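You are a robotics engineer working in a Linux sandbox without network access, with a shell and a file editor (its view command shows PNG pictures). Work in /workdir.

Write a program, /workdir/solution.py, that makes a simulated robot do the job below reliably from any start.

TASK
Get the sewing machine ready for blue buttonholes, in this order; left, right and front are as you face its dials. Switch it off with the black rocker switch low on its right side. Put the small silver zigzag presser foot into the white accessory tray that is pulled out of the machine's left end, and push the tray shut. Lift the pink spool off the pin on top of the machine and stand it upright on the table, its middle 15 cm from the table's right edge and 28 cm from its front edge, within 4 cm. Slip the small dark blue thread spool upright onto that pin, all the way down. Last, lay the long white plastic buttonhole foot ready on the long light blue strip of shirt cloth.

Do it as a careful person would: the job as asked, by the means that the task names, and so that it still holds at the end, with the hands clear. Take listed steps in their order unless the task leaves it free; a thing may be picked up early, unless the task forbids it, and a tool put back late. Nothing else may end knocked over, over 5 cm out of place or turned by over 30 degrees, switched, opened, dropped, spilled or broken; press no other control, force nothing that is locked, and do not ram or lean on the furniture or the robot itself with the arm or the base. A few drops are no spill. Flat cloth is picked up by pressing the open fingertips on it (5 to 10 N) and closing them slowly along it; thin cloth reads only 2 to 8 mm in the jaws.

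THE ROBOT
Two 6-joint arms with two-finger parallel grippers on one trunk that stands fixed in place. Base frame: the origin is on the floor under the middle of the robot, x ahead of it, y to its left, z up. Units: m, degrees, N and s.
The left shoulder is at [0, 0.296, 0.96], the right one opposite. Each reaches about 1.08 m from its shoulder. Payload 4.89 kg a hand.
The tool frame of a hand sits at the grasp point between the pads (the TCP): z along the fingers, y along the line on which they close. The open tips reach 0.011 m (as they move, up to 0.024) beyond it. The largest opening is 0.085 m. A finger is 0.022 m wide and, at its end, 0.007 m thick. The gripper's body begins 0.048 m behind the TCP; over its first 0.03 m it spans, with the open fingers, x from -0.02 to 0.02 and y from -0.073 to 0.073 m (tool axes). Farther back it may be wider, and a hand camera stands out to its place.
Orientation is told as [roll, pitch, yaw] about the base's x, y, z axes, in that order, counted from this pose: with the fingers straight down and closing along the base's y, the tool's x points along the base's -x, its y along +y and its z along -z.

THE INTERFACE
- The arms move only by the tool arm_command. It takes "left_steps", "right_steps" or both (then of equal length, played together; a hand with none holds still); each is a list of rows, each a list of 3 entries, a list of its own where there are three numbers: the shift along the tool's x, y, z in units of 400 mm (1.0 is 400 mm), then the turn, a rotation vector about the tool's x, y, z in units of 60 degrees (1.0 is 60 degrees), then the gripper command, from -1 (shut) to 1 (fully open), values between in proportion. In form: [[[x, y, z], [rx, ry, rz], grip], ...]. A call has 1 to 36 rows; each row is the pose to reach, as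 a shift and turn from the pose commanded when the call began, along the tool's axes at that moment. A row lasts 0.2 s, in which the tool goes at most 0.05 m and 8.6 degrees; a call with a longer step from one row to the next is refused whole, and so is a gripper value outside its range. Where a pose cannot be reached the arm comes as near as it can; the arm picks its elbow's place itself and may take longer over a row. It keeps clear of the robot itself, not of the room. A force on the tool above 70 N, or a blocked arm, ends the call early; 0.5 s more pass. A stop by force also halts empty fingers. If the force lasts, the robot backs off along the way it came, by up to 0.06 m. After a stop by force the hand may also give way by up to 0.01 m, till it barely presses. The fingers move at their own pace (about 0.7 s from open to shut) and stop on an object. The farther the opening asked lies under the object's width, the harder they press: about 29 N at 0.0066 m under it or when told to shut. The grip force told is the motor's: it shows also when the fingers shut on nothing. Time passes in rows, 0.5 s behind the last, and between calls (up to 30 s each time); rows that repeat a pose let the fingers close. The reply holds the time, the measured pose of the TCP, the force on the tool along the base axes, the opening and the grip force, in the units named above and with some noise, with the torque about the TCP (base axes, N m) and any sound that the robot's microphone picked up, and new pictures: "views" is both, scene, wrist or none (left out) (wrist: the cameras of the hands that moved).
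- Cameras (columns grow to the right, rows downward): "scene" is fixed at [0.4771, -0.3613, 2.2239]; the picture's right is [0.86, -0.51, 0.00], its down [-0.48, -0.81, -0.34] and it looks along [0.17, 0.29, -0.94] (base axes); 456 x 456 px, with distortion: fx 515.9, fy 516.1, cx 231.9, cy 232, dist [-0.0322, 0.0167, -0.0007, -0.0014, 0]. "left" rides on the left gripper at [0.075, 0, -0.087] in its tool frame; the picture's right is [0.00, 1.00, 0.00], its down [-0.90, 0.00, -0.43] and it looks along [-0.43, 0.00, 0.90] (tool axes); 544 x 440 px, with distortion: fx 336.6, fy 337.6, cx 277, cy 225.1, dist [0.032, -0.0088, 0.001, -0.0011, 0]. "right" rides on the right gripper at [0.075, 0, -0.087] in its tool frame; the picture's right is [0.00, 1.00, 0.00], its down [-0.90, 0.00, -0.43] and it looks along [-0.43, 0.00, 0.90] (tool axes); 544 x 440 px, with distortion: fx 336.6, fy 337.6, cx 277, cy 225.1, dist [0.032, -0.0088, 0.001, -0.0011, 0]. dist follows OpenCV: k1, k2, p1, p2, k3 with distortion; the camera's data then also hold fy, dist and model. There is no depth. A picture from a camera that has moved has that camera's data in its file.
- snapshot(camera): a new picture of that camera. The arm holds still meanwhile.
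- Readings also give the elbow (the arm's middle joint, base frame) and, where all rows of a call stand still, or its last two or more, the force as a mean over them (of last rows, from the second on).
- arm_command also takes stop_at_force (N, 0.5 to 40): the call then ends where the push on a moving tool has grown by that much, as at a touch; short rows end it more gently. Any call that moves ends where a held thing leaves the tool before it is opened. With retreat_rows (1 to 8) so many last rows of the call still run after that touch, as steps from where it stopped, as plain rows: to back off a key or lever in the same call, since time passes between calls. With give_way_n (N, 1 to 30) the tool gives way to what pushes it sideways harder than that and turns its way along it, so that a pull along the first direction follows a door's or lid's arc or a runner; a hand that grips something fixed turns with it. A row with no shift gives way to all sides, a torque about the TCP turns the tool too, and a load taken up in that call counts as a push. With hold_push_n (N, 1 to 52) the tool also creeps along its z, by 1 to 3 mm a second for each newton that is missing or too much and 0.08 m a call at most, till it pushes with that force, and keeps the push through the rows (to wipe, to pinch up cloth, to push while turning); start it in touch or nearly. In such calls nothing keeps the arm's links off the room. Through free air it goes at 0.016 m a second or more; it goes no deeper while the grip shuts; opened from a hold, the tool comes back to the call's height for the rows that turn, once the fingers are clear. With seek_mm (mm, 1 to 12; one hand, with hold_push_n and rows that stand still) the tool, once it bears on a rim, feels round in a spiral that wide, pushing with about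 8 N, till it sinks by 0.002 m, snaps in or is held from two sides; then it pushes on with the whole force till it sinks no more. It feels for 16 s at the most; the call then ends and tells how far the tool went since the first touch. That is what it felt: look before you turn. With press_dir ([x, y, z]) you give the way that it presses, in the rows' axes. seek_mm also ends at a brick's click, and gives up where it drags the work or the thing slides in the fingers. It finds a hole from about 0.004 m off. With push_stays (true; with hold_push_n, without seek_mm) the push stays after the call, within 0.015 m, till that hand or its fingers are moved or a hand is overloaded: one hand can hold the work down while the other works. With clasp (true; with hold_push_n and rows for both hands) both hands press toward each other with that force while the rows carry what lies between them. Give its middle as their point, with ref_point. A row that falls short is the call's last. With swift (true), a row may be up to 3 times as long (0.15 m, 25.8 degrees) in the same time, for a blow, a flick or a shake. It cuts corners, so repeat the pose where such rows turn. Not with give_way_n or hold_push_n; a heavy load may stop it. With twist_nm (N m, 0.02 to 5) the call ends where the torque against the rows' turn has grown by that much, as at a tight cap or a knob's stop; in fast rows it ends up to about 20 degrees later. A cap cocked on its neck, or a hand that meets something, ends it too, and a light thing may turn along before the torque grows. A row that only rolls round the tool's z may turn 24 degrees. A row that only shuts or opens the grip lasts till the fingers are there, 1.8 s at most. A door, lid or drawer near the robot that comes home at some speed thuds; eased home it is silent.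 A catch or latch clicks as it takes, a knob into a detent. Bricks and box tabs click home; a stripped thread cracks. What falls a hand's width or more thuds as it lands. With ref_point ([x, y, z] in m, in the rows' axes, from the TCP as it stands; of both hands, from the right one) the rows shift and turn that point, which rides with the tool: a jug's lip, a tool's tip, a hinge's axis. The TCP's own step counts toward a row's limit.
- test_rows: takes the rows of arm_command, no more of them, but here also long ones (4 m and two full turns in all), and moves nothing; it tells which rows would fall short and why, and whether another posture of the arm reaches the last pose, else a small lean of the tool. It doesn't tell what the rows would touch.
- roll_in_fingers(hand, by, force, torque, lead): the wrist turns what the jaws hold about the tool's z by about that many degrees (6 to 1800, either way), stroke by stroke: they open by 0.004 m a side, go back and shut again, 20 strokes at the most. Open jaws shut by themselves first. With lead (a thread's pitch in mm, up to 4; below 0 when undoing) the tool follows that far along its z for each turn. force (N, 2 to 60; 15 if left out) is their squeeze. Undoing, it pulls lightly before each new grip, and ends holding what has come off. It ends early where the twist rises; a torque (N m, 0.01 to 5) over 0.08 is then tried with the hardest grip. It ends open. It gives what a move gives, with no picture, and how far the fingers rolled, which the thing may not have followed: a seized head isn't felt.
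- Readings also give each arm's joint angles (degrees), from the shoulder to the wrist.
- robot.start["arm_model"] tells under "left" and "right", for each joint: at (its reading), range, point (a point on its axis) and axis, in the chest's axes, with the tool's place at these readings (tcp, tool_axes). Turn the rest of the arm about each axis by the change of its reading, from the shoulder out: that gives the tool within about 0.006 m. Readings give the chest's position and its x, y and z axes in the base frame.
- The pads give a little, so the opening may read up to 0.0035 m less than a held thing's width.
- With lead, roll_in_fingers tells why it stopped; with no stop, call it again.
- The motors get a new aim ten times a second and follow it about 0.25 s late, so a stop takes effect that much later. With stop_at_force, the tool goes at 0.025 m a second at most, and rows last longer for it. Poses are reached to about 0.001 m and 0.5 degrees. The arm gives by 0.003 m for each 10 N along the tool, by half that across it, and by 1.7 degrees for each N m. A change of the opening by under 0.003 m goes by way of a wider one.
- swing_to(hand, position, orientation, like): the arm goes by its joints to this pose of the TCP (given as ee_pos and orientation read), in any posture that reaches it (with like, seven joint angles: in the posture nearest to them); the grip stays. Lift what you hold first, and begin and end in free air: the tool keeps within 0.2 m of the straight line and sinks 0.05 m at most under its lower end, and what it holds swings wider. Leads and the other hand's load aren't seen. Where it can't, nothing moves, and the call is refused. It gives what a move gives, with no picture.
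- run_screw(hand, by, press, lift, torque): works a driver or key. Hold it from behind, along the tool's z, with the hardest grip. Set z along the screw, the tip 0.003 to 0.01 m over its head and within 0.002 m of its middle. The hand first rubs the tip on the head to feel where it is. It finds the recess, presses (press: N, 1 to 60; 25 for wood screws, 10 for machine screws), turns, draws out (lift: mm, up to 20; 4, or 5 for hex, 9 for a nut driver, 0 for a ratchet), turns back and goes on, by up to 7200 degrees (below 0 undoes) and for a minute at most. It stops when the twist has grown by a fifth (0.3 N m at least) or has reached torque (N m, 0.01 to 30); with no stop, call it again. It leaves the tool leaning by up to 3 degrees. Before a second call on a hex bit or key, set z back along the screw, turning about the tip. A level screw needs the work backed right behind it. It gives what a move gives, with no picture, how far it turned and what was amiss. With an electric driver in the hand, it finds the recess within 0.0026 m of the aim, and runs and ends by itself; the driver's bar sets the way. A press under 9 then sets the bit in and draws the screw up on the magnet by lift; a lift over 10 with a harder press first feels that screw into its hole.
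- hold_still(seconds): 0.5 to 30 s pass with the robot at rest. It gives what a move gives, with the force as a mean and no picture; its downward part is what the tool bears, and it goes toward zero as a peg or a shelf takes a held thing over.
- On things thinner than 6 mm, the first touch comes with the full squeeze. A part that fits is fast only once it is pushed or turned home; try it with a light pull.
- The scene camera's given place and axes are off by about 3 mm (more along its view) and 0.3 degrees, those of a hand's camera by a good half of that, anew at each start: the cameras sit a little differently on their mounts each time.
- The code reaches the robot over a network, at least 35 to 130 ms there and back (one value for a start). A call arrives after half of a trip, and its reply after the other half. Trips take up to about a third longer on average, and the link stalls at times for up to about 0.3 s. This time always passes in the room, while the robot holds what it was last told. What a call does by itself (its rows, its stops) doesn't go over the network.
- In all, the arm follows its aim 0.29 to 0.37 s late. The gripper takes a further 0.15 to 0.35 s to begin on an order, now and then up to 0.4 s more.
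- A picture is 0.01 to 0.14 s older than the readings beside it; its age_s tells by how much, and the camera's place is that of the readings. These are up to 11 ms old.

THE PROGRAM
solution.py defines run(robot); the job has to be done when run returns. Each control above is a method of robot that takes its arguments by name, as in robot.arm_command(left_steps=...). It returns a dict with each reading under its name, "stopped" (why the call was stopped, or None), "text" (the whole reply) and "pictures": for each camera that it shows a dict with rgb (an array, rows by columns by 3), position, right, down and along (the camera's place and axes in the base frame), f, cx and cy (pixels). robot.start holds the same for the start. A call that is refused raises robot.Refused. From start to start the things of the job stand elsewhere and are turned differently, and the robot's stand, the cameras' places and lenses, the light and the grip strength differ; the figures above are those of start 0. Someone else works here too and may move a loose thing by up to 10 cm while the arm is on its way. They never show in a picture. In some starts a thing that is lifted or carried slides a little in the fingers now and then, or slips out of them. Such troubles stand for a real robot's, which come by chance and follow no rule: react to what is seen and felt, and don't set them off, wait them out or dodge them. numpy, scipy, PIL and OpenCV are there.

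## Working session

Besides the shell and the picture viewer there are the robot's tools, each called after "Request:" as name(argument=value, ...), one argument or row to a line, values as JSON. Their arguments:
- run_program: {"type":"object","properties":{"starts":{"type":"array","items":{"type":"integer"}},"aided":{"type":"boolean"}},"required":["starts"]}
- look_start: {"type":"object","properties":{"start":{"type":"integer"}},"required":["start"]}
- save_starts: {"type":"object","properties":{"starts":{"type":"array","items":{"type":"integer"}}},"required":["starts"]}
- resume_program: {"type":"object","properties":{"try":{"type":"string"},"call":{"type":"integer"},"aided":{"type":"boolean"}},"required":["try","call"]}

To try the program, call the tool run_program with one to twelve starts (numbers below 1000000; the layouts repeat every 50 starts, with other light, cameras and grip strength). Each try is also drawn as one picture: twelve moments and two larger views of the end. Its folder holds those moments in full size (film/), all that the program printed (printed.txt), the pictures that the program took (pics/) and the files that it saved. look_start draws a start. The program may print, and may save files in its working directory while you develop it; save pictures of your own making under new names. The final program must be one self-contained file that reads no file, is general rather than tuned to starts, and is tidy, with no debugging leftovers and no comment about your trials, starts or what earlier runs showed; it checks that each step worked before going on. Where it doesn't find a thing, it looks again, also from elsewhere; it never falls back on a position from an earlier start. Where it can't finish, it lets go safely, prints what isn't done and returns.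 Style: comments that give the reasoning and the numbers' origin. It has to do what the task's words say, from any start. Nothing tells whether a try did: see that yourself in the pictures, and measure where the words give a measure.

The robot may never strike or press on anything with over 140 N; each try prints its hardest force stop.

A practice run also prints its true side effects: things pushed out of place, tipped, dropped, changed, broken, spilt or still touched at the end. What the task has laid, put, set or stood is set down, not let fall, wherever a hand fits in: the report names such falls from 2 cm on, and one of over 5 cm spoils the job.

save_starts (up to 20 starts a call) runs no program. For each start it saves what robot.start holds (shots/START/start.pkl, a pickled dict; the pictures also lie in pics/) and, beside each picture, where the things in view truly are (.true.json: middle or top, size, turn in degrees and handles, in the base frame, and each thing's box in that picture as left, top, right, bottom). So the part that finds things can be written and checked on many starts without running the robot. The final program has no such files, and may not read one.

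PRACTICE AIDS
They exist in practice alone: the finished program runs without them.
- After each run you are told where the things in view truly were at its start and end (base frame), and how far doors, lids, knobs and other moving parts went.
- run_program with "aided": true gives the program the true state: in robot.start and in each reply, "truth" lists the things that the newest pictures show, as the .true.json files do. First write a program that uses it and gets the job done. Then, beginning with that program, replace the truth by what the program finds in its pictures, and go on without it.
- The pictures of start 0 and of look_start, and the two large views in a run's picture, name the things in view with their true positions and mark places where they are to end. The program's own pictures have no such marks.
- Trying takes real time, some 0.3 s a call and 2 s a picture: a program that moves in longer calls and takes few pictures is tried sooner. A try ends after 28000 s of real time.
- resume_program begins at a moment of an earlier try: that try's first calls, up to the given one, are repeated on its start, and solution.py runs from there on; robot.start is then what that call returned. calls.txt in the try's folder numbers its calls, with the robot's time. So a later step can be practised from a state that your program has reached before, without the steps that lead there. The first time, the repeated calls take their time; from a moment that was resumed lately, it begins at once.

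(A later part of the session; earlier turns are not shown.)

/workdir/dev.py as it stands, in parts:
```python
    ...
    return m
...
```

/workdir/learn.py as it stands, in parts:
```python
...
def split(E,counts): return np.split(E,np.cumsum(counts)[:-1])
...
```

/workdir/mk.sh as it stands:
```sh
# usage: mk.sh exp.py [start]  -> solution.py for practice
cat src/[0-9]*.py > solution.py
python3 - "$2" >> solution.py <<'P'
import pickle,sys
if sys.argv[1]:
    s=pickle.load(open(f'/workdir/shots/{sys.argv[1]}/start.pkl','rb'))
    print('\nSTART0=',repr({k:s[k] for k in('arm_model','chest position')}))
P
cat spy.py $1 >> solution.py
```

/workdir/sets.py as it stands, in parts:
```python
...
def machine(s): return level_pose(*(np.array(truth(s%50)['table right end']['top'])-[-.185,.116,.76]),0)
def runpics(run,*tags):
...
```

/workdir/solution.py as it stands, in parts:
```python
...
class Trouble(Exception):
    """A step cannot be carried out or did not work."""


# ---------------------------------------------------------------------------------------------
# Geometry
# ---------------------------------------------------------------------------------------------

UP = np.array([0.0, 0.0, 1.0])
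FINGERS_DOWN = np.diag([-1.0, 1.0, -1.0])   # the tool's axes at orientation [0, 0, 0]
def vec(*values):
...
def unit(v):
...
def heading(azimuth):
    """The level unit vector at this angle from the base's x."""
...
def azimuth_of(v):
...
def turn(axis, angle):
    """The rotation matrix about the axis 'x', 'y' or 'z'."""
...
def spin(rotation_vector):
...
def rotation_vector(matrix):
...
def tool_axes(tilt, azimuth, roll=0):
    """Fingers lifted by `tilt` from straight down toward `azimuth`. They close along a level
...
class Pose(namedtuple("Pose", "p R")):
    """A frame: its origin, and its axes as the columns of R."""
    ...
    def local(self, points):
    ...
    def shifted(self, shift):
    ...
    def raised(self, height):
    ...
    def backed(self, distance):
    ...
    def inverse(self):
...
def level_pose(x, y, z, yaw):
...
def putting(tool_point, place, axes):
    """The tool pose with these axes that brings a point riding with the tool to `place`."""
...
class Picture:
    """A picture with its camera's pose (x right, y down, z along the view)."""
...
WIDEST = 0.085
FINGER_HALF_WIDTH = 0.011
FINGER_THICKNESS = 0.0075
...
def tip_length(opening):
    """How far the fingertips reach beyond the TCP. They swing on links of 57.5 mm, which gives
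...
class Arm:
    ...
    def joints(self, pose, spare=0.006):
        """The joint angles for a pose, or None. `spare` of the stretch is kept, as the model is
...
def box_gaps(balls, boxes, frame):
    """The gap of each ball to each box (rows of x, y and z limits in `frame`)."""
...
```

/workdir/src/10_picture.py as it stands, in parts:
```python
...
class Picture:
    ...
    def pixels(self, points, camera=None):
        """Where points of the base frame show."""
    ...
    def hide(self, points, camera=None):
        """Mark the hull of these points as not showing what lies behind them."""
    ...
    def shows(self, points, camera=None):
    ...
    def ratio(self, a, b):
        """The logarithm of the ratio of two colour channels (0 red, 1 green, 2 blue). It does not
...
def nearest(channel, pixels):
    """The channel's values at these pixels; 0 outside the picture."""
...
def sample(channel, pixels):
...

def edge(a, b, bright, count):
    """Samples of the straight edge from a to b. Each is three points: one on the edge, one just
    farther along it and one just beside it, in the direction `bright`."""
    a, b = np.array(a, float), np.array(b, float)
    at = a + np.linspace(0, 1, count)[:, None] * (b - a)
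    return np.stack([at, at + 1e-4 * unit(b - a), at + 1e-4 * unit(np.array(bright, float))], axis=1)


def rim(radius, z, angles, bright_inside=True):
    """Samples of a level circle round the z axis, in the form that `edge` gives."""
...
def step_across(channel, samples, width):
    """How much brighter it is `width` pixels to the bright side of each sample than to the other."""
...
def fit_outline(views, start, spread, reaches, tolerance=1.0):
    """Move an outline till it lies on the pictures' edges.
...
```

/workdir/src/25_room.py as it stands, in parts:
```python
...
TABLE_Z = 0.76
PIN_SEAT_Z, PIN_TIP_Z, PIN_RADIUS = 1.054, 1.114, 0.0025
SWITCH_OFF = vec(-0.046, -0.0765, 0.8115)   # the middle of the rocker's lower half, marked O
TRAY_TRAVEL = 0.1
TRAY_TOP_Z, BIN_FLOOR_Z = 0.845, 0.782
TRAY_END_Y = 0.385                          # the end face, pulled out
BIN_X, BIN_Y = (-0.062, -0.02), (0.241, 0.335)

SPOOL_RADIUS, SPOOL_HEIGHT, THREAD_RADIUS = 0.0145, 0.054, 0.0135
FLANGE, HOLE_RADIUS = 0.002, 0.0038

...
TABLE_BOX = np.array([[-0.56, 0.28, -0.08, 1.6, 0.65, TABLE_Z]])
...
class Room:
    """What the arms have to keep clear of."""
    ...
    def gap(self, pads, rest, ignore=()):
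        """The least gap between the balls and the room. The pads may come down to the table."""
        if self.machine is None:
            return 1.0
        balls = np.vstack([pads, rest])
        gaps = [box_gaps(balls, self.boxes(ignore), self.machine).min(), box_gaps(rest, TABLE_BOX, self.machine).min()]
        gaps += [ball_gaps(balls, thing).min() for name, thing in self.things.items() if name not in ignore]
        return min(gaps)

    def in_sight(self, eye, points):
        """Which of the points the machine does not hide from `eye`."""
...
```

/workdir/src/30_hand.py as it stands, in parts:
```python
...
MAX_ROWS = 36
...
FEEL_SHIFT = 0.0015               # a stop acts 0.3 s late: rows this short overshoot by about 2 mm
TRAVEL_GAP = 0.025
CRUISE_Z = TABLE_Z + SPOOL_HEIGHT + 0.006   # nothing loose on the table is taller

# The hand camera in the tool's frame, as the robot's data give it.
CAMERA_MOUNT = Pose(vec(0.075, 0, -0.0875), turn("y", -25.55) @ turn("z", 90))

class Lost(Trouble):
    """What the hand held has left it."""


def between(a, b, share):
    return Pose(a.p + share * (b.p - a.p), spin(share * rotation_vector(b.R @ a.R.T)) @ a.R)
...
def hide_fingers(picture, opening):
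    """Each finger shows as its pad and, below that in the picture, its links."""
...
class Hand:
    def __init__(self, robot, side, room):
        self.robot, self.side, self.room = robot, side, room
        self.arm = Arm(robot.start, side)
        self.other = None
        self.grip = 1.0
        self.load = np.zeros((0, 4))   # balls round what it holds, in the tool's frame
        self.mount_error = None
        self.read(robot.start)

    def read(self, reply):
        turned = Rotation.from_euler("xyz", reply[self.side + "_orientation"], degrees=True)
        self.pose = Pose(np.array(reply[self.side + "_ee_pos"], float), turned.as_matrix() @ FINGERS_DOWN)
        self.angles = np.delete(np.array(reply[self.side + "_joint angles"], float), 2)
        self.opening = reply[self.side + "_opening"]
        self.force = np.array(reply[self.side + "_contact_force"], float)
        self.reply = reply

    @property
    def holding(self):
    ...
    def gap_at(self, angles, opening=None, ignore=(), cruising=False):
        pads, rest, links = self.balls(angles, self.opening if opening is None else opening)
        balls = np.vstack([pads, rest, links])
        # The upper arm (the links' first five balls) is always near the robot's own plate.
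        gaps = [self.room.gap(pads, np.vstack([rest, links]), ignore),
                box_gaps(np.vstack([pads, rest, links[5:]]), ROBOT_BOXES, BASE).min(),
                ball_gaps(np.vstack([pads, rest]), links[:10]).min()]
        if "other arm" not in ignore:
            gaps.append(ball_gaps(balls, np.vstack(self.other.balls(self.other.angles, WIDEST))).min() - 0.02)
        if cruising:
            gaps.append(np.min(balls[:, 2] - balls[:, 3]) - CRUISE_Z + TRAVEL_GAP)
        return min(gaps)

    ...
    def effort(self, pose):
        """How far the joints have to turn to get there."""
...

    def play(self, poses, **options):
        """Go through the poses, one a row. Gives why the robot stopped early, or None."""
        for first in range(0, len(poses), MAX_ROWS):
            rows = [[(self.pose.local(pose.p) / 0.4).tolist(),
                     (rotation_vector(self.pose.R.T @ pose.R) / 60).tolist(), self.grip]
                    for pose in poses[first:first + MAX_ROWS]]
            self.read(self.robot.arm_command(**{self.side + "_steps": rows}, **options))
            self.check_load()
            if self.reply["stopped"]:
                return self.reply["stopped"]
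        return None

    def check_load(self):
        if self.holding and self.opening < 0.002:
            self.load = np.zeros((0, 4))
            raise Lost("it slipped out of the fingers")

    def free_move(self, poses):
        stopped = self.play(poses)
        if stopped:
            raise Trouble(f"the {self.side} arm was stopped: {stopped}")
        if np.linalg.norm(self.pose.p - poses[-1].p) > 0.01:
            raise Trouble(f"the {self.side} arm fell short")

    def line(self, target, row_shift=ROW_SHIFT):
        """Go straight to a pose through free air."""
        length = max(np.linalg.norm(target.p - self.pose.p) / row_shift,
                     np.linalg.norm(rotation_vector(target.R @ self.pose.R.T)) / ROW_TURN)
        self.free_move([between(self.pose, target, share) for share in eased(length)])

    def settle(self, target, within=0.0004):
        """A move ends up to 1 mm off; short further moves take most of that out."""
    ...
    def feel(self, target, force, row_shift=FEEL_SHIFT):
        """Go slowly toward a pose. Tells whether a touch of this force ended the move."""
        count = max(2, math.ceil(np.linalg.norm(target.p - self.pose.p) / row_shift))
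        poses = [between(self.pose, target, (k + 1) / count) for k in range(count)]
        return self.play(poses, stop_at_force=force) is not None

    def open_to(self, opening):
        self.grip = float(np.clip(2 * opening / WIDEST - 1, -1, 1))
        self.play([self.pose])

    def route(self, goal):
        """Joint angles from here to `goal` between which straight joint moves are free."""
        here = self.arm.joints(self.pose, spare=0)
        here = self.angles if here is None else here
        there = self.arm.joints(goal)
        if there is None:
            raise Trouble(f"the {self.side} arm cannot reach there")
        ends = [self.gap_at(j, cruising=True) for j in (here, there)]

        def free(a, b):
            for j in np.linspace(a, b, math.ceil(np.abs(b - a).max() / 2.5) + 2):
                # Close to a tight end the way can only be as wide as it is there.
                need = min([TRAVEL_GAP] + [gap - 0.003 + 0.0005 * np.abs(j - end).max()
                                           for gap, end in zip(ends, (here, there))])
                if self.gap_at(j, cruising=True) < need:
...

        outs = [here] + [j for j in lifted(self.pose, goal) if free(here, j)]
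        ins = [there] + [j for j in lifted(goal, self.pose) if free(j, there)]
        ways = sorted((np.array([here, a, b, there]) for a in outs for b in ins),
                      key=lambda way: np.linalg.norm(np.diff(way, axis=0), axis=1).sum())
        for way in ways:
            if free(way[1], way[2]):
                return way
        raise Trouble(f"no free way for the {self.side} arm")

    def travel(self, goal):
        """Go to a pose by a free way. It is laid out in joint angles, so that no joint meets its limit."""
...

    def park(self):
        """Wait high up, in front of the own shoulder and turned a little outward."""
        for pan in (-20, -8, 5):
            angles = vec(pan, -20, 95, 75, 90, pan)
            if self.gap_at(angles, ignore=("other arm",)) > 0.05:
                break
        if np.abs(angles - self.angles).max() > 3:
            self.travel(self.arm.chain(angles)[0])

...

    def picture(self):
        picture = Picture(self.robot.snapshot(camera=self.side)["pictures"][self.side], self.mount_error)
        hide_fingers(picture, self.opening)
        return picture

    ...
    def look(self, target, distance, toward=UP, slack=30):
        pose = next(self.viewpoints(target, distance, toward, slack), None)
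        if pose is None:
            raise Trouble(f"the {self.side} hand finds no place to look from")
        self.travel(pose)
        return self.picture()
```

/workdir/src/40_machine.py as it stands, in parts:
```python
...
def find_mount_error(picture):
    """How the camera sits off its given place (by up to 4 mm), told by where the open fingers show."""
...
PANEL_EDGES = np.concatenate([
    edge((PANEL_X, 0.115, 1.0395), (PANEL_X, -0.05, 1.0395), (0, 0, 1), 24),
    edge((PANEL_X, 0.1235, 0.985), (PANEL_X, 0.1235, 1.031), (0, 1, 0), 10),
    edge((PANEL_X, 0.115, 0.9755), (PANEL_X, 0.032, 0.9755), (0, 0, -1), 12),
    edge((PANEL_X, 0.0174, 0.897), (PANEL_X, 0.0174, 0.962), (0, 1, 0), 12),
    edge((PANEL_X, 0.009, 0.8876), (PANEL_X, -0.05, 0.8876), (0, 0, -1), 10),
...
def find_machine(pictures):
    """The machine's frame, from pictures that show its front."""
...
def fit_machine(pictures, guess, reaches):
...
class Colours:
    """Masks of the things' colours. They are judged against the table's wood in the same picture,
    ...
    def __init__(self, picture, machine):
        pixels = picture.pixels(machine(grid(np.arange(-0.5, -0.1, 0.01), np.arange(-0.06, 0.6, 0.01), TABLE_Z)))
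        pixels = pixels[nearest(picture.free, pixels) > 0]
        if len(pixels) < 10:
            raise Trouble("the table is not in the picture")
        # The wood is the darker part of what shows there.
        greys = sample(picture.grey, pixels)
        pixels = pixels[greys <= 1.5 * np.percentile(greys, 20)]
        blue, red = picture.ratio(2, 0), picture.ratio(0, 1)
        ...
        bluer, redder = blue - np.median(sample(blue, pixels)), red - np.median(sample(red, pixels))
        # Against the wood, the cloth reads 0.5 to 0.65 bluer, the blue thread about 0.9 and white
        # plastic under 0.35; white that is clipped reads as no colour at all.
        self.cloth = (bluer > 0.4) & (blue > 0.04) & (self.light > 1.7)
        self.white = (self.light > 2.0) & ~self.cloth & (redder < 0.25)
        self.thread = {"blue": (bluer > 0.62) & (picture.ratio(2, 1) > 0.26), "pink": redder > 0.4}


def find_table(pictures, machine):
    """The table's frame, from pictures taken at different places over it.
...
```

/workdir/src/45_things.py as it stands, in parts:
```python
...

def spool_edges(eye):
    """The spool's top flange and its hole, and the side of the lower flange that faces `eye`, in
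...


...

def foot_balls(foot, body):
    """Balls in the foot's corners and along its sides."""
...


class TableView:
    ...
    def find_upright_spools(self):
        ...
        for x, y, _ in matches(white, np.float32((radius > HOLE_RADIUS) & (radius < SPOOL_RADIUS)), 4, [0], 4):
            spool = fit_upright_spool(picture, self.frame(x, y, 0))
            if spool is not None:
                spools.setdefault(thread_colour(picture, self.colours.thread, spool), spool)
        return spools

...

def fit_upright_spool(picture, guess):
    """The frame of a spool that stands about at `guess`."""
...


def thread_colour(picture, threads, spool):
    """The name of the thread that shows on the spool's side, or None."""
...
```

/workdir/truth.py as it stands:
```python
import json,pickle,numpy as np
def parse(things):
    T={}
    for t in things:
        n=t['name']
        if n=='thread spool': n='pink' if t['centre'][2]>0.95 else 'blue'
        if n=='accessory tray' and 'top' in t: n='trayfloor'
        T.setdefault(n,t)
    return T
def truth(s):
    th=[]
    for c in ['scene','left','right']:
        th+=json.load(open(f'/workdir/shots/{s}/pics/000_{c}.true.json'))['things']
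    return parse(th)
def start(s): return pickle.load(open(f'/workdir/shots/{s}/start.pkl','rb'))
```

View /workdir/v/a.png

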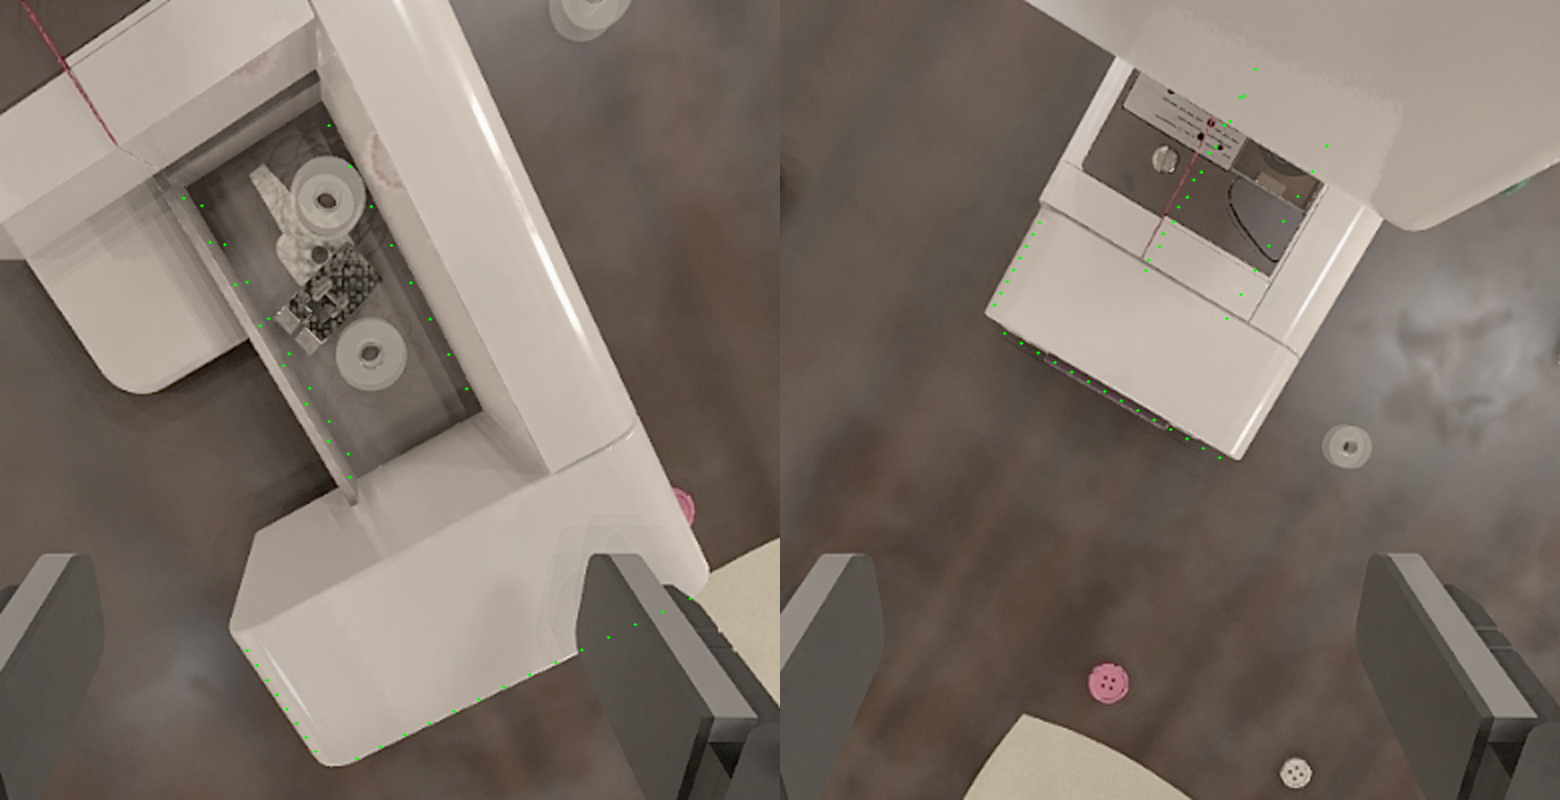

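View /workdir/v/b.png

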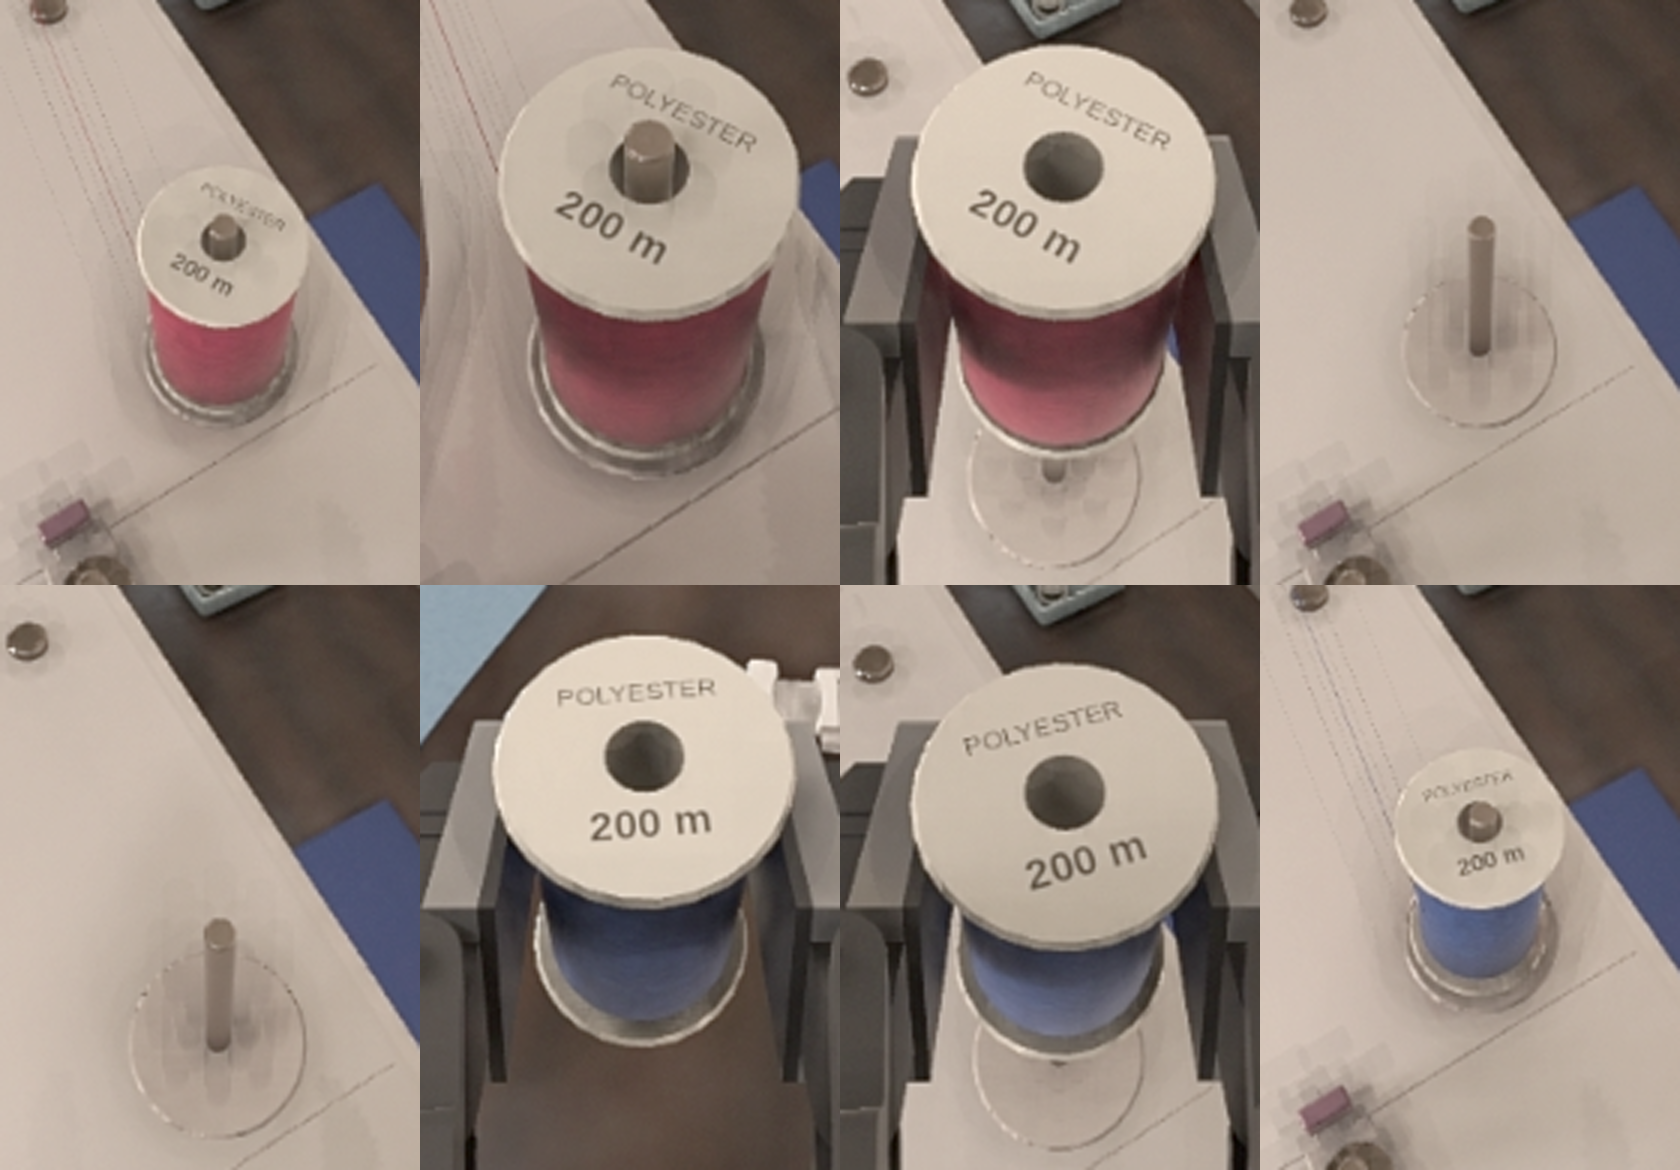

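```bash
cd /workdir && cat > src/42_parts.py <<'E'
# ---------------------------------------------------------------------------------------------
# Seeing the rocker, the tray and the pin
# ---------------------------------------------------------------------------------------------

def find_rocker(picture, machine):
    """The place of the rocker's O and whether the machine is on, from a slanted view; or None."""
    step = 0.00025
    backs, ups = np.arange(-0.016, 0.016, step), np.arange(-0.016, 0.028, step)
    points = machine(SWITCH_OFF + grid(backs, ups)[..., [0, 2, 1]])
    face = np.float32(sample(picture.shade, picture.pixels(points)))
    # The white marks' strokes are under 3 mm wide, so an opening that wide leaves the bare rocker.
    bare = cv2.morphologyEx(face, cv2.MORPH_OPEN, disc(7))
    black = cv2.erode(np.uint8(bare < (bare.min() + np.percentile(bare, 80)) / 2), disc(3))
    marks = (face - bare) * black
    _, _, stats, centres = cv2.connectedComponentsWithStats(np.uint8(marks > 0.5 * marks.max()))
    largest = 1 + np.argsort(stats[1:, cv2.CC_STAT_AREA])[-2:]
    if len(largest) < 2:
        return None
    (o_up, o_back), (i_up, i_back) = sorted(step * centres[largest], key=lambda centre: centre[0])
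    if not 0.009 < i_up - o_up < 0.016:   # the marks are 12.5 mm apart
        return None
    # Seen from the front, the half that stands out of the wall seems to lie farther back.
    return machine(SWITCH_OFF + vec(backs[0] + o_back, 0, ups[0] + o_up)), o_back > i_back


# The upper edges of the tray's end cap that show against the table, with the tray shut.
TRAY_END_EDGE = edge((-0.08, TRAY_SHUT_Y, 0.843), (0.01, TRAY_SHUT_Y, 0.843), (0, -1, 0), 19)
TRAY_BACK_EDGE = edge((0.019, 0.247, 0.843), (0.019, 0.278, 0.843), (-1, 0, 0), 10)


def find_tray(picture, machine):
    """How far the tray's end lies back (x) and out (y) of its shut place, seen from above; or None."""
    def outline(values):
        return picture.pixels(machine(np.vstack([TRAY_END_EDGE, TRAY_BACK_EDGE]) + [*values, 0]))

    def evidence(out):
        samples = outline([0, out])[:len(TRAY_END_EDGE)]
        return np.median(step_across(picture.shade, samples, 2) * nearest(picture.free, samples[:, 0]))

    out = max(np.arange(-0.01, TRAY_TRAVEL + 0.015, 0.0005), key=evidence)
    fit = fit_outline([(picture.shade, 1.0, outline)], [0, out], [0.002, 0.002], [5, 3], 1.5)
    return fit.values if fit.support > 0.5 else None


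def bin_change(before, after, machine):
    """The area of the tray's bin (m2) that looks different in two pictures from one place."""
    step = 0.0005
    points = machine(grid(np.arange(*BIN_X, step), np.arange(*BIN_Y, step), BIN_FLOOR_Z + 0.01))
    a, b = (np.float32(np.log(sample(p.grey, p.pixels(points)) + 8)) for p in (before, after))
    # A shift of a pixel is no change: compare with the range of the neighbourhood.
    b -= np.median(b - a)
    change = np.maximum(b - cv2.dilate(a, disc(2)), cv2.erode(a, disc(2)) - b)
    changed = cv2.morphologyEx(np.uint8(change > 0.15), cv2.MORPH_CLOSE, disc(4))
    return cv2.morphologyEx(changed, cv2.MORPH_OPEN, disc(4)).sum() * step ** 2


def find_pin(picture, machine):
    """The tip of the bare pin, which shows darker than the machine's top; or None."""
    facing = azimuth_of(machine.local(picture.camera.p))
    sides = [heading(facing + side) for side in (-90, 90)]
    edges = np.vstack([edge(PIN_RADIUS * s + (PIN_TIP_Z - 0.03) * UP, PIN_RADIUS * s + (PIN_TIP_Z - 0.002) * UP, s, 10)
                       for s in sides] + [rim(PIN_RADIUS - 0.0003, PIN_TIP_Z, facing + np.linspace(125, 235, 12), False)])

    def outline(values):
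        return picture.pixels(machine(edges + [*values, 0]))

    start = max(itertools.product(np.arange(-0.005, 0.0051, 0.0005), repeat=2),
                key=lambda values: step_across(picture.shade, outline(values), 1.5).clip(max=2).sum())
    fit = fit_outline([(picture.shade, 0.4, outline)], start, [0.002, 0.002], [3, 2], 0.8)
    return machine([*fit.values, PIN_TIP_Z]) if fit.support > 0.7 else None


E
cat > src/44_spools.py <<'E'
# ---------------------------------------------------------------------------------------------
# Seeing a spool
# ---------------------------------------------------------------------------------------------
# A spool's frame lies in the middle of its underside, with z along its axis.

THREAD_RADIUS = {"pink spool": 0.0135, "blue spool": 0.012}


def spool_balls(spool):
    return np.c_[spool([(0, 0, z) for z in (0.008, 0.027, 0.046)]), np.full(3, 0.0175)]


def thread_tint(picture, name):
    """A channel that is high on this spool's thread and about zero on white and grey."""
    return picture.ratio(0, 1) if name == "pink spool" else picture.ratio(2, 0)


def flange_edges(facing):
    """The top flange and its hole. Of the flange's rim the upper edge shows on the far side, and
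    the lower one on the side `facing` the camera."""
    angles = np.arange(0, 360, 10)
    flange = rim(SPOOL_RADIUS, SPOOL_HEIGHT - FLANGE / 2, angles)
    flange[..., 2] -= 0.3 * FLANGE * np.cos(np.radians(angles - facing))[:, None]
    return np.vstack([flange, rim(HOLE_RADIUS, SPOOL_HEIGHT, angles[::2], False)])


def fit_flange(picture, guess, spread, reaches=(4, 2)):
    """A spool's frame from its top flange alone; it keeps the axis of `guess`. None if none is there."""
    edges = guess(flange_edges(azimuth_of(guess.local(picture.camera.p))))
    edges = edges[picture.shows(edges[:, 0])]
    if len(edges) < 36:
        return None
    fit = fit_outline([(picture.shade, 0.5, lambda shift: picture.pixels(edges + shift))], np.zeros(3), spread, reaches)
    return guess.shifted(fit.values) if fit.support > 0.55 else None


def seek_flange(picture, guess, within):
    """A spool's frame, where its top may lie some way to the side of the guess."""
    edges = guess(flange_edges(azimuth_of(guess.local(picture.camera.p))))
    steps = np.arange(-within, within + 1e-6, 0.0007)
    shifts = grid(steps, steps).reshape(-1, 3) @ guess.R.T
    shift = max(shifts, key=lambda s: step_across(picture.shade, picture.pixels(edges + s), 2.5).clip(max=3).sum())
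    return fit_flange(picture, guess.shifted(shift), [0.004] * 3, (8, 4, 2))


def fit_held_spool(picture, guess, name):
    """The frame of a spool between the fingers, where it may have slid and turned; or None.

    The flange gives the top. The place where the thread ends on the lower flange gives the axis."""
    guess = seek_flange(picture, guess, 0.012)
    if guess is None:
        return None
    facing = azimuth_of(guess.local(picture.camera.p))
    flange, thread = flange_edges(facing), rim(THREAD_RADIUS[name], FLANGE, facing + np.linspace(-55, 55, 23))
    tint, top = thread_tint(picture, name), SPOOL_HEIGHT * UP

    def frame(values):
        axes = guess.R @ spin([*values[3:], 0])
        return Pose(guess(top) + values[:3] - axes @ top, axes)

    across = heading(facing + 90)[:2]
    start = max((np.r_[0, 0, 0, angle * across] for angle in np.arange(-20, 20.1, 0.5)),
                key=lambda values: np.median(step_across(tint, picture.pixels(frame(values)(thread)), 2.5)))
    fit = fit_outline([(picture.shade, 0.5, lambda values: picture.pixels(frame(values)(flange))),
                       (tint, 0.08, lambda values: picture.pixels(frame(values)(thread)))],
                      start, [0.003, 0.003, 0.003, 5, 5], [6, 3, 2])
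    return frame(fit.values) if fit.support > 0.55 else None


def spool_name(picture, spool):
    """Which spool this is, by the thread on its side against its white flange; None if that does not show."""
    facing = azimuth_of(spool.local(picture.camera.p))
    side = picture.pixels(spool([rim(0.012, z, facing + vec(-30, 0, 30))[:, 0] for z in np.arange(0.005, 0.04, 0.005)]))
    white = picture.pixels(spool(rim(0.009, SPOOL_HEIGHT, range(0, 360, 20))[:, 0]))
    # The pink reads about 0.8 over the white and the blue 0.7; wood stays under 0.25.
    for name in THREAD_RADIUS:
        tint = thread_tint(picture, name)
        if np.percentile(sample(tint, side), 75) - np.median(sample(tint, white)) > 0.38:
            return name
    return None


E
python3 - <<'E'
import re
p='src/10_picture.py'; s=open(p).read()
s=s.replace('''def edge(a, b, bright, count):''','''def disc(radius):
    return cv2.getStructuringElement(cv2.MORPH_ELLIPSE, (2 * radius + 1,) * 2)


def edge(a, b, bright, count):''')
open(p,'w').write(s)
p='src/25_room.py'; s=open(p).read()
s=s.replace('''TRAY_END_Y = 0.385                          # the end face, pulled out
BIN_X, BIN_Y = (-0.062, -0.02), (0.241, 0.335)
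''','''TRAY_SHUT_Y = 0.285                         # the tray's end face
BIN_X, BIN_Y = (-0.062, -0.02), (0.241, 0.335)   # pulled out
''').replace('SPOOL_RADIUS, SPOOL_HEIGHT, THREAD_RADIUS = 0.0145, 0.054, 0.0135','SPOOL_RADIUS, SPOOL_HEIGHT = 0.0145, 0.054')
open(p,'w').write(s)
p='src/45_things.py'; s=open(p).read()
a=s.index('def spool_edges'); b=s.index('def foot_balls'); s=s[:a]+s[b:]
s=s[:s.index('def fit_upright_spool')]
s=s.replace('''            spool = fit_upright_spool(picture, self.frame(x, y, 0))
            if spool is not None:
                spools.setdefault(thread_colour(picture, self.colours.thread, spool), spool)''','''            spool = fit_flange(picture, self.frame(x, y, 0), [0.003, 0.003, 1e-5])
            if spool is not None:
                spools.setdefault(spool_name(picture, spool), spool)''')
open(p,'w').write(s)
E
cat > t8.py <<'E'
from sets import *
import time
M=machine(6)
for p in runpics('006_start6','switch'):
    if p.log['last']['right_opening']>.05:
        r=find_rocker(p,M); print(M.local(r[0]).round(4),r[1])
for p in runpics('006_start6','in tray','tray shut'): print(p.path,find_tray(p,M))
for p in runpics('006_start6','pin'):
    if p.log['tag']=='pin':
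        r=find_pin(p,M); print(p.path,None if r is None else (M.local(r)*1000).round(2))
for p in runpics('006_start6','pink','blue'):
    t=p.log['tag']; l=p.log['last']; name='pink spool' if 'pink' in t else 'blue spool'
    if t=='find blue': continue
    tool=Pose(np.array(l['right_ee_pos']),Rotation.from_euler('xyz',l['right_orientation'],degrees=True).as_matrix()@FINGERS_DOWN)
    sp=[x for x in p.log['truth'] if x['name']=='thread spool']
    sp=min(sp,key=lambda x:np.linalg.norm(np.array(x['centre'])-tool.p))
    g=level_pose(*(np.array(sp['centre'])-.027*UP),0).shifted(vec(.003,-.002,.002))
    t0=time.time(); f=fit_held_spool(p,g,name); t1=time.time()-t0; f2=seek_flange(p,g,.008)
    print(t,sp['centre'],sp['tilt'],None if f is None else (((f([0,0,.027])-sp['centre'])*1000).round(1),np.degrees(f.R[:2,2]).round(1),(tool.local(f.p)*1000).round(1),spool_name(p,f)),None if f2 is None else ((f2([0,0,.027])-sp['centre'])*1000).round(1),round(t1,2))
E
python3 t8.py
```

```text
[-0.0446 -0.0765  0.8131] True
[-0.0467 -0.0765  0.8122] False
runs/006_start6/pics/057_left [-8.40444496e-06  1.00730629e-01]
runs/006_start6/pics/068_left None
runs/006_start6/pics/071_left [ 0.00080596 -0.00203912]
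runs/006_start6/pics/096_right [2.600e-01 1.300e-01 1.114e+03]
runs/006_start6/pics/098_right [4.500e-01 2.700e-01 1.114e+03]
runs/006_start6/pics/100_right [4.100e-01 1.700e-01 1.114e+03]
pink above [0.77, -0.026, 1.081] 0 (array([-0.5, -1.3,  5.7]), array([-0.6, -1.2]), array([-73.3,   0.6,  81.5]), 'pink spool') [-0.8 -2.   6. ] 0.6
pink low [0.77, -0.026, 1.081] 0 (array([-0. , -0.7,  2.9]), array([-0.2, -0.9]), array([-24.6,   1.1,  24.4]), 'pink spool') [-0.2 -1.2  3.1] 0.62
pink gripped [0.77, -0.026, 1.082] 0 (array([-0.4, -0.4,  2.2]), array([-0., -1.]), array([-24.1,   0.2,  24.1]), 'pink spool') [-0.4 -0.8  2.1] 0.32
pink lifted [0.771, -0.025, 1.148] 1 (array([-0.2, -1. ,  2.9]), array([-0.8, -0.1]), array([-24.6,   0.4,  23.7]), 'pink spool') [-0.6 -1.   2.9] 0.31
pink over table [0.533, 0.05, 0.858] 0 (array([ 0.4, -0.9,  2.9]), array([-0.3, -0.7]), array([-24.6,   0.8,  23.4]), 'pink spool') [ 0.2 -1.2  3. ] 0.34
pink stood [0.536, 0.05, 0.787] 0 (array([-0.2, -0.8,  4.1]), array([ 0.1, -1.4]), array([-76.1,   1.2,  82.6]), 'pink spool') [-0.1 -1.9  5.1] 0.32
blue above [0.444, 0.013, 0.787] 0 (array([ 0.1, -0.2,  3.9]), array([ 0.5, -1.8]), array([-75.6,   1. ,  84.7]), 'blue spool') [ 0.5 -1.6  5.2] 0.34
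blue low [0.444, 0.013, 0.787] 0 (array([ 0.4, -0.3,  2.4]), array([ 0.3, -1.4]), array([-25.2,   0.2,  24.2]), 'blue spool') [ 0.6 -1.2  3. ] 0.68
blue lifted [0.443, 0.012, 0.857] 0 (array([0.6, 0.2, 2.9]), array([-0.1, -0.8]), array([-24.7,   0.4,  24.1]), 'blue spool') [ 0.6 -0.2  3. ] 0.42
blue over pin [0.769, -0.028, 1.149] 2 (array([-0.2, -0.6,  2.5]), array([-1.3, -2.3]), array([-26.4,   0.4,  23. ]), 'blue spool') [-1.  -2.   3.3] 0.41
blue on [0.77, -0.025, 1.081] 0 (array([-0.2, -0.7,  5.3]), array([-0.6, -1.3]), array([-73.7,   0.3,  83.5]), 'blue spool') [-0.6 -1.4  5.4] 0.47
```

```bash
cd /workdir && cat > t8.py <<'E'
from sets import *
M=machine(6)
for p in runpics('006_start6','pink','blue'):
    t=p.log['tag']; l=p.log['last']; name='pink spool' if 'pink' in t else 'blue spool'
    if t in('find blue',) or 'lifted' in t or 'over' in t or 'gripped' in t: continue
    tool=np.array(l['right_ee_pos'])
    sp=min([x for x in p.log['truth'] if x['name']=='thread spool'],key=lambda x:np.linalg.norm(np.array(x['centre'])-tool))
    g=level_pose(*(np.array(sp['centre'])-.027*UP),0)
    facing=azimuth_of(g.local(p.camera.p)); A=np.arange(0,360,10)
    def fl(r):
        f=rim(r,.053,A); f[...,2]-=.3*FLANGE*np.cos(np.radians(A-facing))[:,None]; return f
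    f=fit_outline([(p.shade,.5,lambda v:p.pixels(g(fl(v[2]))+[v[0],v[1],0]))],[0,0,.0148],[.003]*3,[5,3,2])
    h=fit_outline([(p.shade,.5,lambda v:p.pixels(g(rim(v[2],.054,A,False))+[v[0],v[1],0]))],[0,0,.0038],[.003]*3,[5,3,2])
    th=fit_outline([(thread_tint(p,name),.08,lambda v:p.pixels(g(rim(v[0],.002,facing+np.linspace(-55,55,23)))+[*f.values[:2],0]))],[.0128],[.003],[5,3,2])
    print(t,round(np.linalg.norm(p.camera.p-g([0,0,.054])),3),(f.values*1000).round(2),round(f.support,2),(h.values*1000).round(2),round(h.support,2),(th.values*1000).round(2),th.support)
E
python3 t8.py
```

```text
pink above 0.179 [ 0.51  0.28 15.03] 0.86 [0.66 0.25 3.93] 0.89 [13.39] 1.0
pink low 0.101 [ 0.7   0.28 15.03] 0.89 [0.76 0.28 3.96] 0.81 [13.68] 0.8695652173913043
pink stood 0.179 [-0.53  0.35 14.99] 1.0 [-0.45  0.39  3.81] 1.0 [13.08] 1.0
blue above 0.18 [-0.31  0.65 14.99] 1.0 [-0.22  0.65  3.85] 1.0 [11.22] 1.0
blue low 0.101 [ 0.04  0.3  15.  ] 1.0 [0.07 0.34 3.94] 1.0 [11.53] 0.9130434782608695
blue on 0.179 [ 0.66  0.75 15.05] 0.83 [0.73 0.66 3.9 ] 1.0 [11.73] 1.0
```

```bash
cd /workdir && python3 - <<'E'
p='src/25_room.py'; s=open(p).read()
s=s.replace('SPOOL_RADIUS, SPOOL_HEIGHT = 0.0145, 0.054','SPOOL_RADIUS, SPOOL_HEIGHT = 0.015, 0.054').replace('0.002, 0.0038','0.002, 0.0039')
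open(p,'w').write(s)
p='src/44_spools.py'; s=open(p).read()
s=s.replace('THREAD_RADIUS = {"pink spool": 0.0135, "blue spool": 0.012}','''PINK, BLUE = "pink spool", "blue spool"
THREAD_RADIUS = {PINK: 0.0135, BLUE: 0.0115}''').replace('if name == "pink spool"','if name == PINK')
open(p,'w').write(s)

p='src/30_hand.py'; s=open(p).read()
s=s.replace('''        self.mount_error = None
        self.read(robot.start)
''','''        self.clicked = False           # whether a click was heard in the last move
        self.mount_error = None
        self.open_view = self.developed(robot.start, WIDEST)   # tells what the open fingers hide
        self.read(robot.start)
''')
s=s.replace('''        self.reply = reply

''','''
''')
a=s.index('    def play('); b=s.index('    def line(')
s=s[:a]+'''    def play(self, poses, **options):
        """Go through the poses, one a row. Gives why the robot stopped early, or None."""
        self.clicked = False
        for first in range(0, len(poses), MAX_ROWS):
            rows = [[(self.pose.local(pose.p) / 0.4).tolist(),
                     (rotation_vector(self.pose.R.T @ pose.R) / 60).tolist(), self.grip]
                    for pose in poses[first:first + MAX_ROWS]]
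            reply = self.robot.arm_command(**{self.side + "_steps": rows}, **options)
            self.read(reply)
            self.clicked |= "heard: click" in reply["text"]
            if self.holding and (self.opening < 0.002 or "left the tool" in (reply["stopped"] or "")):
                self.load = NO_LOAD
                raise Trouble("it slipped out of the fingers")
            if reply["stopped"]:
                return reply["stopped"]
        return None

    def free_move(self, poses):
        stopped = self.play(poses)
        if stopped:
            raise Trouble(f"the {self.side} arm was {stopped}")
        if np.linalg.norm(self.pose.p - poses[-1].p) > 0.01:
            raise Trouble(f"the {self.side} arm fell short")

'''+s[b:]
s=s.replace('''        return self.play(poses, stop_at_force=force) is not None

    def open_to(self, opening):
        self.grip = float(np.clip(2 * opening / WIDEST - 1, -1, 1))
        self.play([self.pose])
''','''        stopped = self.play(poses, stop_at_force=force)
        if stopped and "as much as was asked" not in stopped:
            raise Trouble(f"the {self.side} arm was {stopped}")
        return stopped is not None

    def open_to(self, opening):
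        grip = float(np.clip(2 * opening / WIDEST - 1, -1, 1))
        if grip != self.grip:
            self.grip = grip
            if self.play([self.pose]):   # a stop halts the fingers on their way
                self.play([self.pose])

    def let_go(self, opening):
        self.load = NO_LOAD
        self.open_to(opening)
''')
s=s.replace('self.load = np.zeros((0, 4))   # balls','self.load = NO_LOAD            # balls')
s=s.replace('''class Lost(Trouble):
    """What the hand held has left it."""


''','').replace('''TRAVEL_GAP = 0.025
''','''TRAVEL_GAP = 0.025
NO_LOAD = np.zeros((0, 4))
''')
a=s.index('    def picture(')
s=s[:a]+'''    def developed(self, reply, opening):
        picture = Picture(reply["pictures"][self.side], self.mount_error)
        hide_fingers(picture, opening)
        return picture

    def picture(self):
        """A new picture. The first that shows the open fingers clearly also tells how the camera sits."""
        reply = self.robot.snapshot(camera=self.side)
        if self.mount_error is None and self.opening > WIDEST - 0.002:
            self.mount_error = find_mount_error(Picture(reply["pictures"][self.side]))
        return self.developed(reply, self.opening)

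    def viewpoint(self, points, distance, toward):
        """A free pose that shows the points, above the fingers in the picture if it can be, from
        about the direction `toward`."""
        options = []
        for tilt, azimuth, roll, off in itertools.product(range(-20, 81, 10), range(-90, 91, 15), (0, 180), (14, 22)):
            axes = tool_axes(tilt, azimuth, roll)
            sight = turn("y", -off)[:, 2]
            error = math.degrees(math.acos(np.clip(-axes @ sight @ toward, -1, 1)))
            pose = putting(CAMERA_MOUNT.p + distance * sight, points.mean(axis=0), axes)
            if error < 30 and self.arm.joints(pose, spare=0.015) is not None:
                camera = pose @ CAMERA_MOUNT
                shown = self.open_view.shows(points, camera) & self.room.in_sight(camera.p, points)
                # A degree off the direction weighs as much as 15 degrees of joint travel or 1 % hidden.
                options.append((15 * error + self.effort(pose) - 1500 * shown.mean(), len(options), pose))
        for _, _, pose in sorted(options):
            if self.gap_at(self.arm.joints(pose), WIDEST, cruising=True) > TRAVEL_GAP:
                return pose
        raise Trouble(f"the {self.side} hand finds no place to look from")

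    def look(self, points, distance, toward=UP):
        self.open_to(WIDEST)
        self.travel(self.viewpoint(np.reshape(points, (-1, 3)), distance, toward))
        return self.picture()


'''
open(p,'w').write(s)

p='src/40_machine.py'; s=open(p).read()
s=s.replace('''        # Against the wood, the cloth reads 0.5 to 0.65 bluer, the blue thread about 0.9 and white
        # plastic under 0.35; white that is clipped reads as no colour at all.''','''        # Against the wood, the cloth reads 0.5 to 0.65 bluer and white plastic under 0.35; white
        # that is clipped reads as no colour at all.''')
s=s.replace('''        self.thread = {"blue": (bluer > 0.62) & (picture.ratio(2, 1) > 0.26), "pink": redder > 0.4}
''','')
open(p,'w').write(s)
E
cat > src/45_things.py <<'E'
# ---------------------------------------------------------------------------------------------
# Seeing the loose things on the table
# ---------------------------------------------------------------------------------------------
# A foot's frame lies on the table under its middle, with x along it. Its parts are rectangles
# (x from, x to, y from, y to) in millimetres, measured on rectified pictures of it.

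ZIGZAG, BUTTONHOLE, CLOTH = "zigzag foot", "buttonhole foot", "cloth"
BODY = {ZIGZAG: [(-15.5, 15.5, -8, 8)],
        BUTTONHOLE: [(-53.5, 53.5, 7, 10.4), (-53.5, 53.5, -10.4, -7),    # the rails
                     (-53.5, -21, -7, 7), (17, 53.5, -7, 7),              # between them, beside the window
                     (-72, -53.5, -8, 8),                                 # the button guide
                     (-31, -25, -14.5, -10), (-9, -4, -14.5, -10)]}       # two tabs on one rail
CLOTH_SIZE = vec(0.24, 0.09)


def foot_balls(foot, name):
    """Balls in the foot's corners and along its sides."""
    points = [(x, y, 3) for x0, x1, y0, y1 in BODY[name] for y in {min(y0 + 3, y1 - 3), max(y0 + 3, y1 - 3)}
              for x in np.linspace(x0 + 3, x1 - 3, math.ceil((x1 - x0) / 7))]
    return np.c_[foot(np.array(points) / 1000), np.full(len(points), 0.004)]


def stencil(body, margin):
    """A mask with one pixel a millimetre, indexed by x and y, with the thing's middle at its centre."""
    half = math.ceil(np.abs(body).max() + margin) + 2
    x, y = np.ogrid[-half:half + 1, -half:half + 1]
    return np.clip(sum(np.clip(np.minimum(x - x0, x1 - x) + 0.5, 0, 1) * np.clip(np.minimum(y - y0, y1 - y) + 0.5, 0, 1)
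                       for x0, x1, y0, y1 in body), 0, 1).astype(np.float32)


def matches(feature, mask, margin, yaws, count):
    """Where a map is high under a mask and low in a margin round it: the best (x, y, yaw), in map
    pixels and degrees."""
    border = cv2.dilate(mask, disc(margin)) - mask
    kernel = mask / mask.sum() - border / border.sum()
    centre = (len(mask) // 2,) * 2
    scores = np.array([cv2.filter2D(feature, -1, cv2.warpAffine(kernel, cv2.getRotationMatrix2D(centre, yaw, 1), mask.shape),
                                    borderType=cv2.BORDER_CONSTANT) for yaw in yaws])
    best, found = scores.max(axis=0), []
    for _ in range(count):
        x, y = np.unravel_index(best.argmax(), best.shape)
        found.append((x, y, yaws[scores[:, x, y].argmax()]))
        cv2.circle(best, (int(y), int(x)), 15, -1, -1)
    return found


class TableView:
    """The frames of the loose things that one picture shows on the table, by name, in `things`."""

    def __init__(self, picture, room, names):
        self.picture, self.room = picture, room
        self.colours = Colours(picture, room.machine)
        # Maps have one pixel a millimetre, and reach from the table's edges to beside the machine.
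        self.points = room.table(grid(np.arange(600) / 1000, np.arange(650) / 1000, TABLE_Z))
        self.things = self.find_upright_spools()
        for name, find in ((CLOTH, self.find_cloth), (BUTTONHOLE, self.find_buttonhole_foot), (ZIGZAG, self.find_zigzag_foot)):
            self.things[name] = find() if name in names else None
            self.things = {name: frame for name, frame in self.things.items() if name in names and frame is not None}

    def map(self, channel, height):
        """The channel as it would look from straight above if all lay at this height."""
        points = self.points + height * UP
        fine = self.picture.focal[0] * 0.001 / (self.picture.camera.p[2] - TABLE_Z)
        pixels = self.picture.pixels(points).astype(np.float32)
        shown = cv2.remap(self.picture.free, pixels, None, cv2.INTER_NEAREST)
        shown &= cv2.resize(np.uint8(self.room.in_sight(self.picture.camera.p, points[2::5, 2::5])), shown.shape[::-1])
        return cv2.remap(cv2.GaussianBlur(np.float32(channel), (0, 0), 0.45 * max(fine, 1)), pixels, None, cv2.INTER_LINEAR) * shown

    def frame(self, x, y, yaw):
        return self.room.table @ level_pose(x / 1000, y / 1000, TABLE_Z, yaw)

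    def mean(self, feature, frame, part):
        """The mean of a map over a rectangle of a thing's frame."""
        x0, x1, y0, y1 = part
        points = frame(grid(np.arange(x0, x1 + 0.1), np.arange(y0, y1 + 0.1)) / 1000)
        return nearest(feature, self.room.table.local(points)[..., 1::-1] * 1000).mean()

    def refined(self, feature, mask, margin, x, y, yaw):
        """The best match to the degree, close to a rough one."""
        half = len(mask) // 2 + 4
        patch = cv2.getRectSubPix(feature, (2 * half + 1,) * 2, (float(y), float(x)))
        dx, dy, yaw = matches(patch, mask, margin, np.arange(yaw - 10, yaw + 10.1), 1)[0]
        return self.frame(x + dx - half, y + dy - half, yaw)

    def find_upright_spools(self):
        """A white disc with a dark hole at the spool's height, and thread of one colour below it."""
        picture = self.picture
        white = self.map(self.colours.white, SPOOL_HEIGHT)
        radius = np.hypot(*np.ogrid[-22:23, -22:23]) / 1000
        spools = {}
        for x, y, _ in matches(white, np.float32((radius > HOLE_RADIUS) & (radius < SPOOL_RADIUS)), 4, [0], 4):
            spool = fit_flange(picture, self.frame(x, y, 0), [0.003, 0.003, 1e-5])
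            if spool is not None:
                spools.setdefault(spool_name(picture, spool), spool)
                picture.hide(spool([rim(SPOOL_RADIUS + 0.002, z, range(0, 360, 30))[:, 0] for z in (0, SPOOL_HEIGHT)]))
        return spools

    def find_cloth(self):
        """The box round the light blue, if it has the strip's size. The strip's sides wave by 1 cm."""
        cloth = cv2.morphologyEx(np.uint8(self.map(self.colours.cloth, 0.001) > 0.5), cv2.MORPH_OPEN, disc(4))
        _, labels, stats, _ = cv2.connectedComponentsWithStats(cloth)
        pieces = np.flatnonzero(stats[:, cv2.CC_STAT_AREA] > 2000)[1:]   # the foot may cut it in two
        if not len(pieces):
            return None
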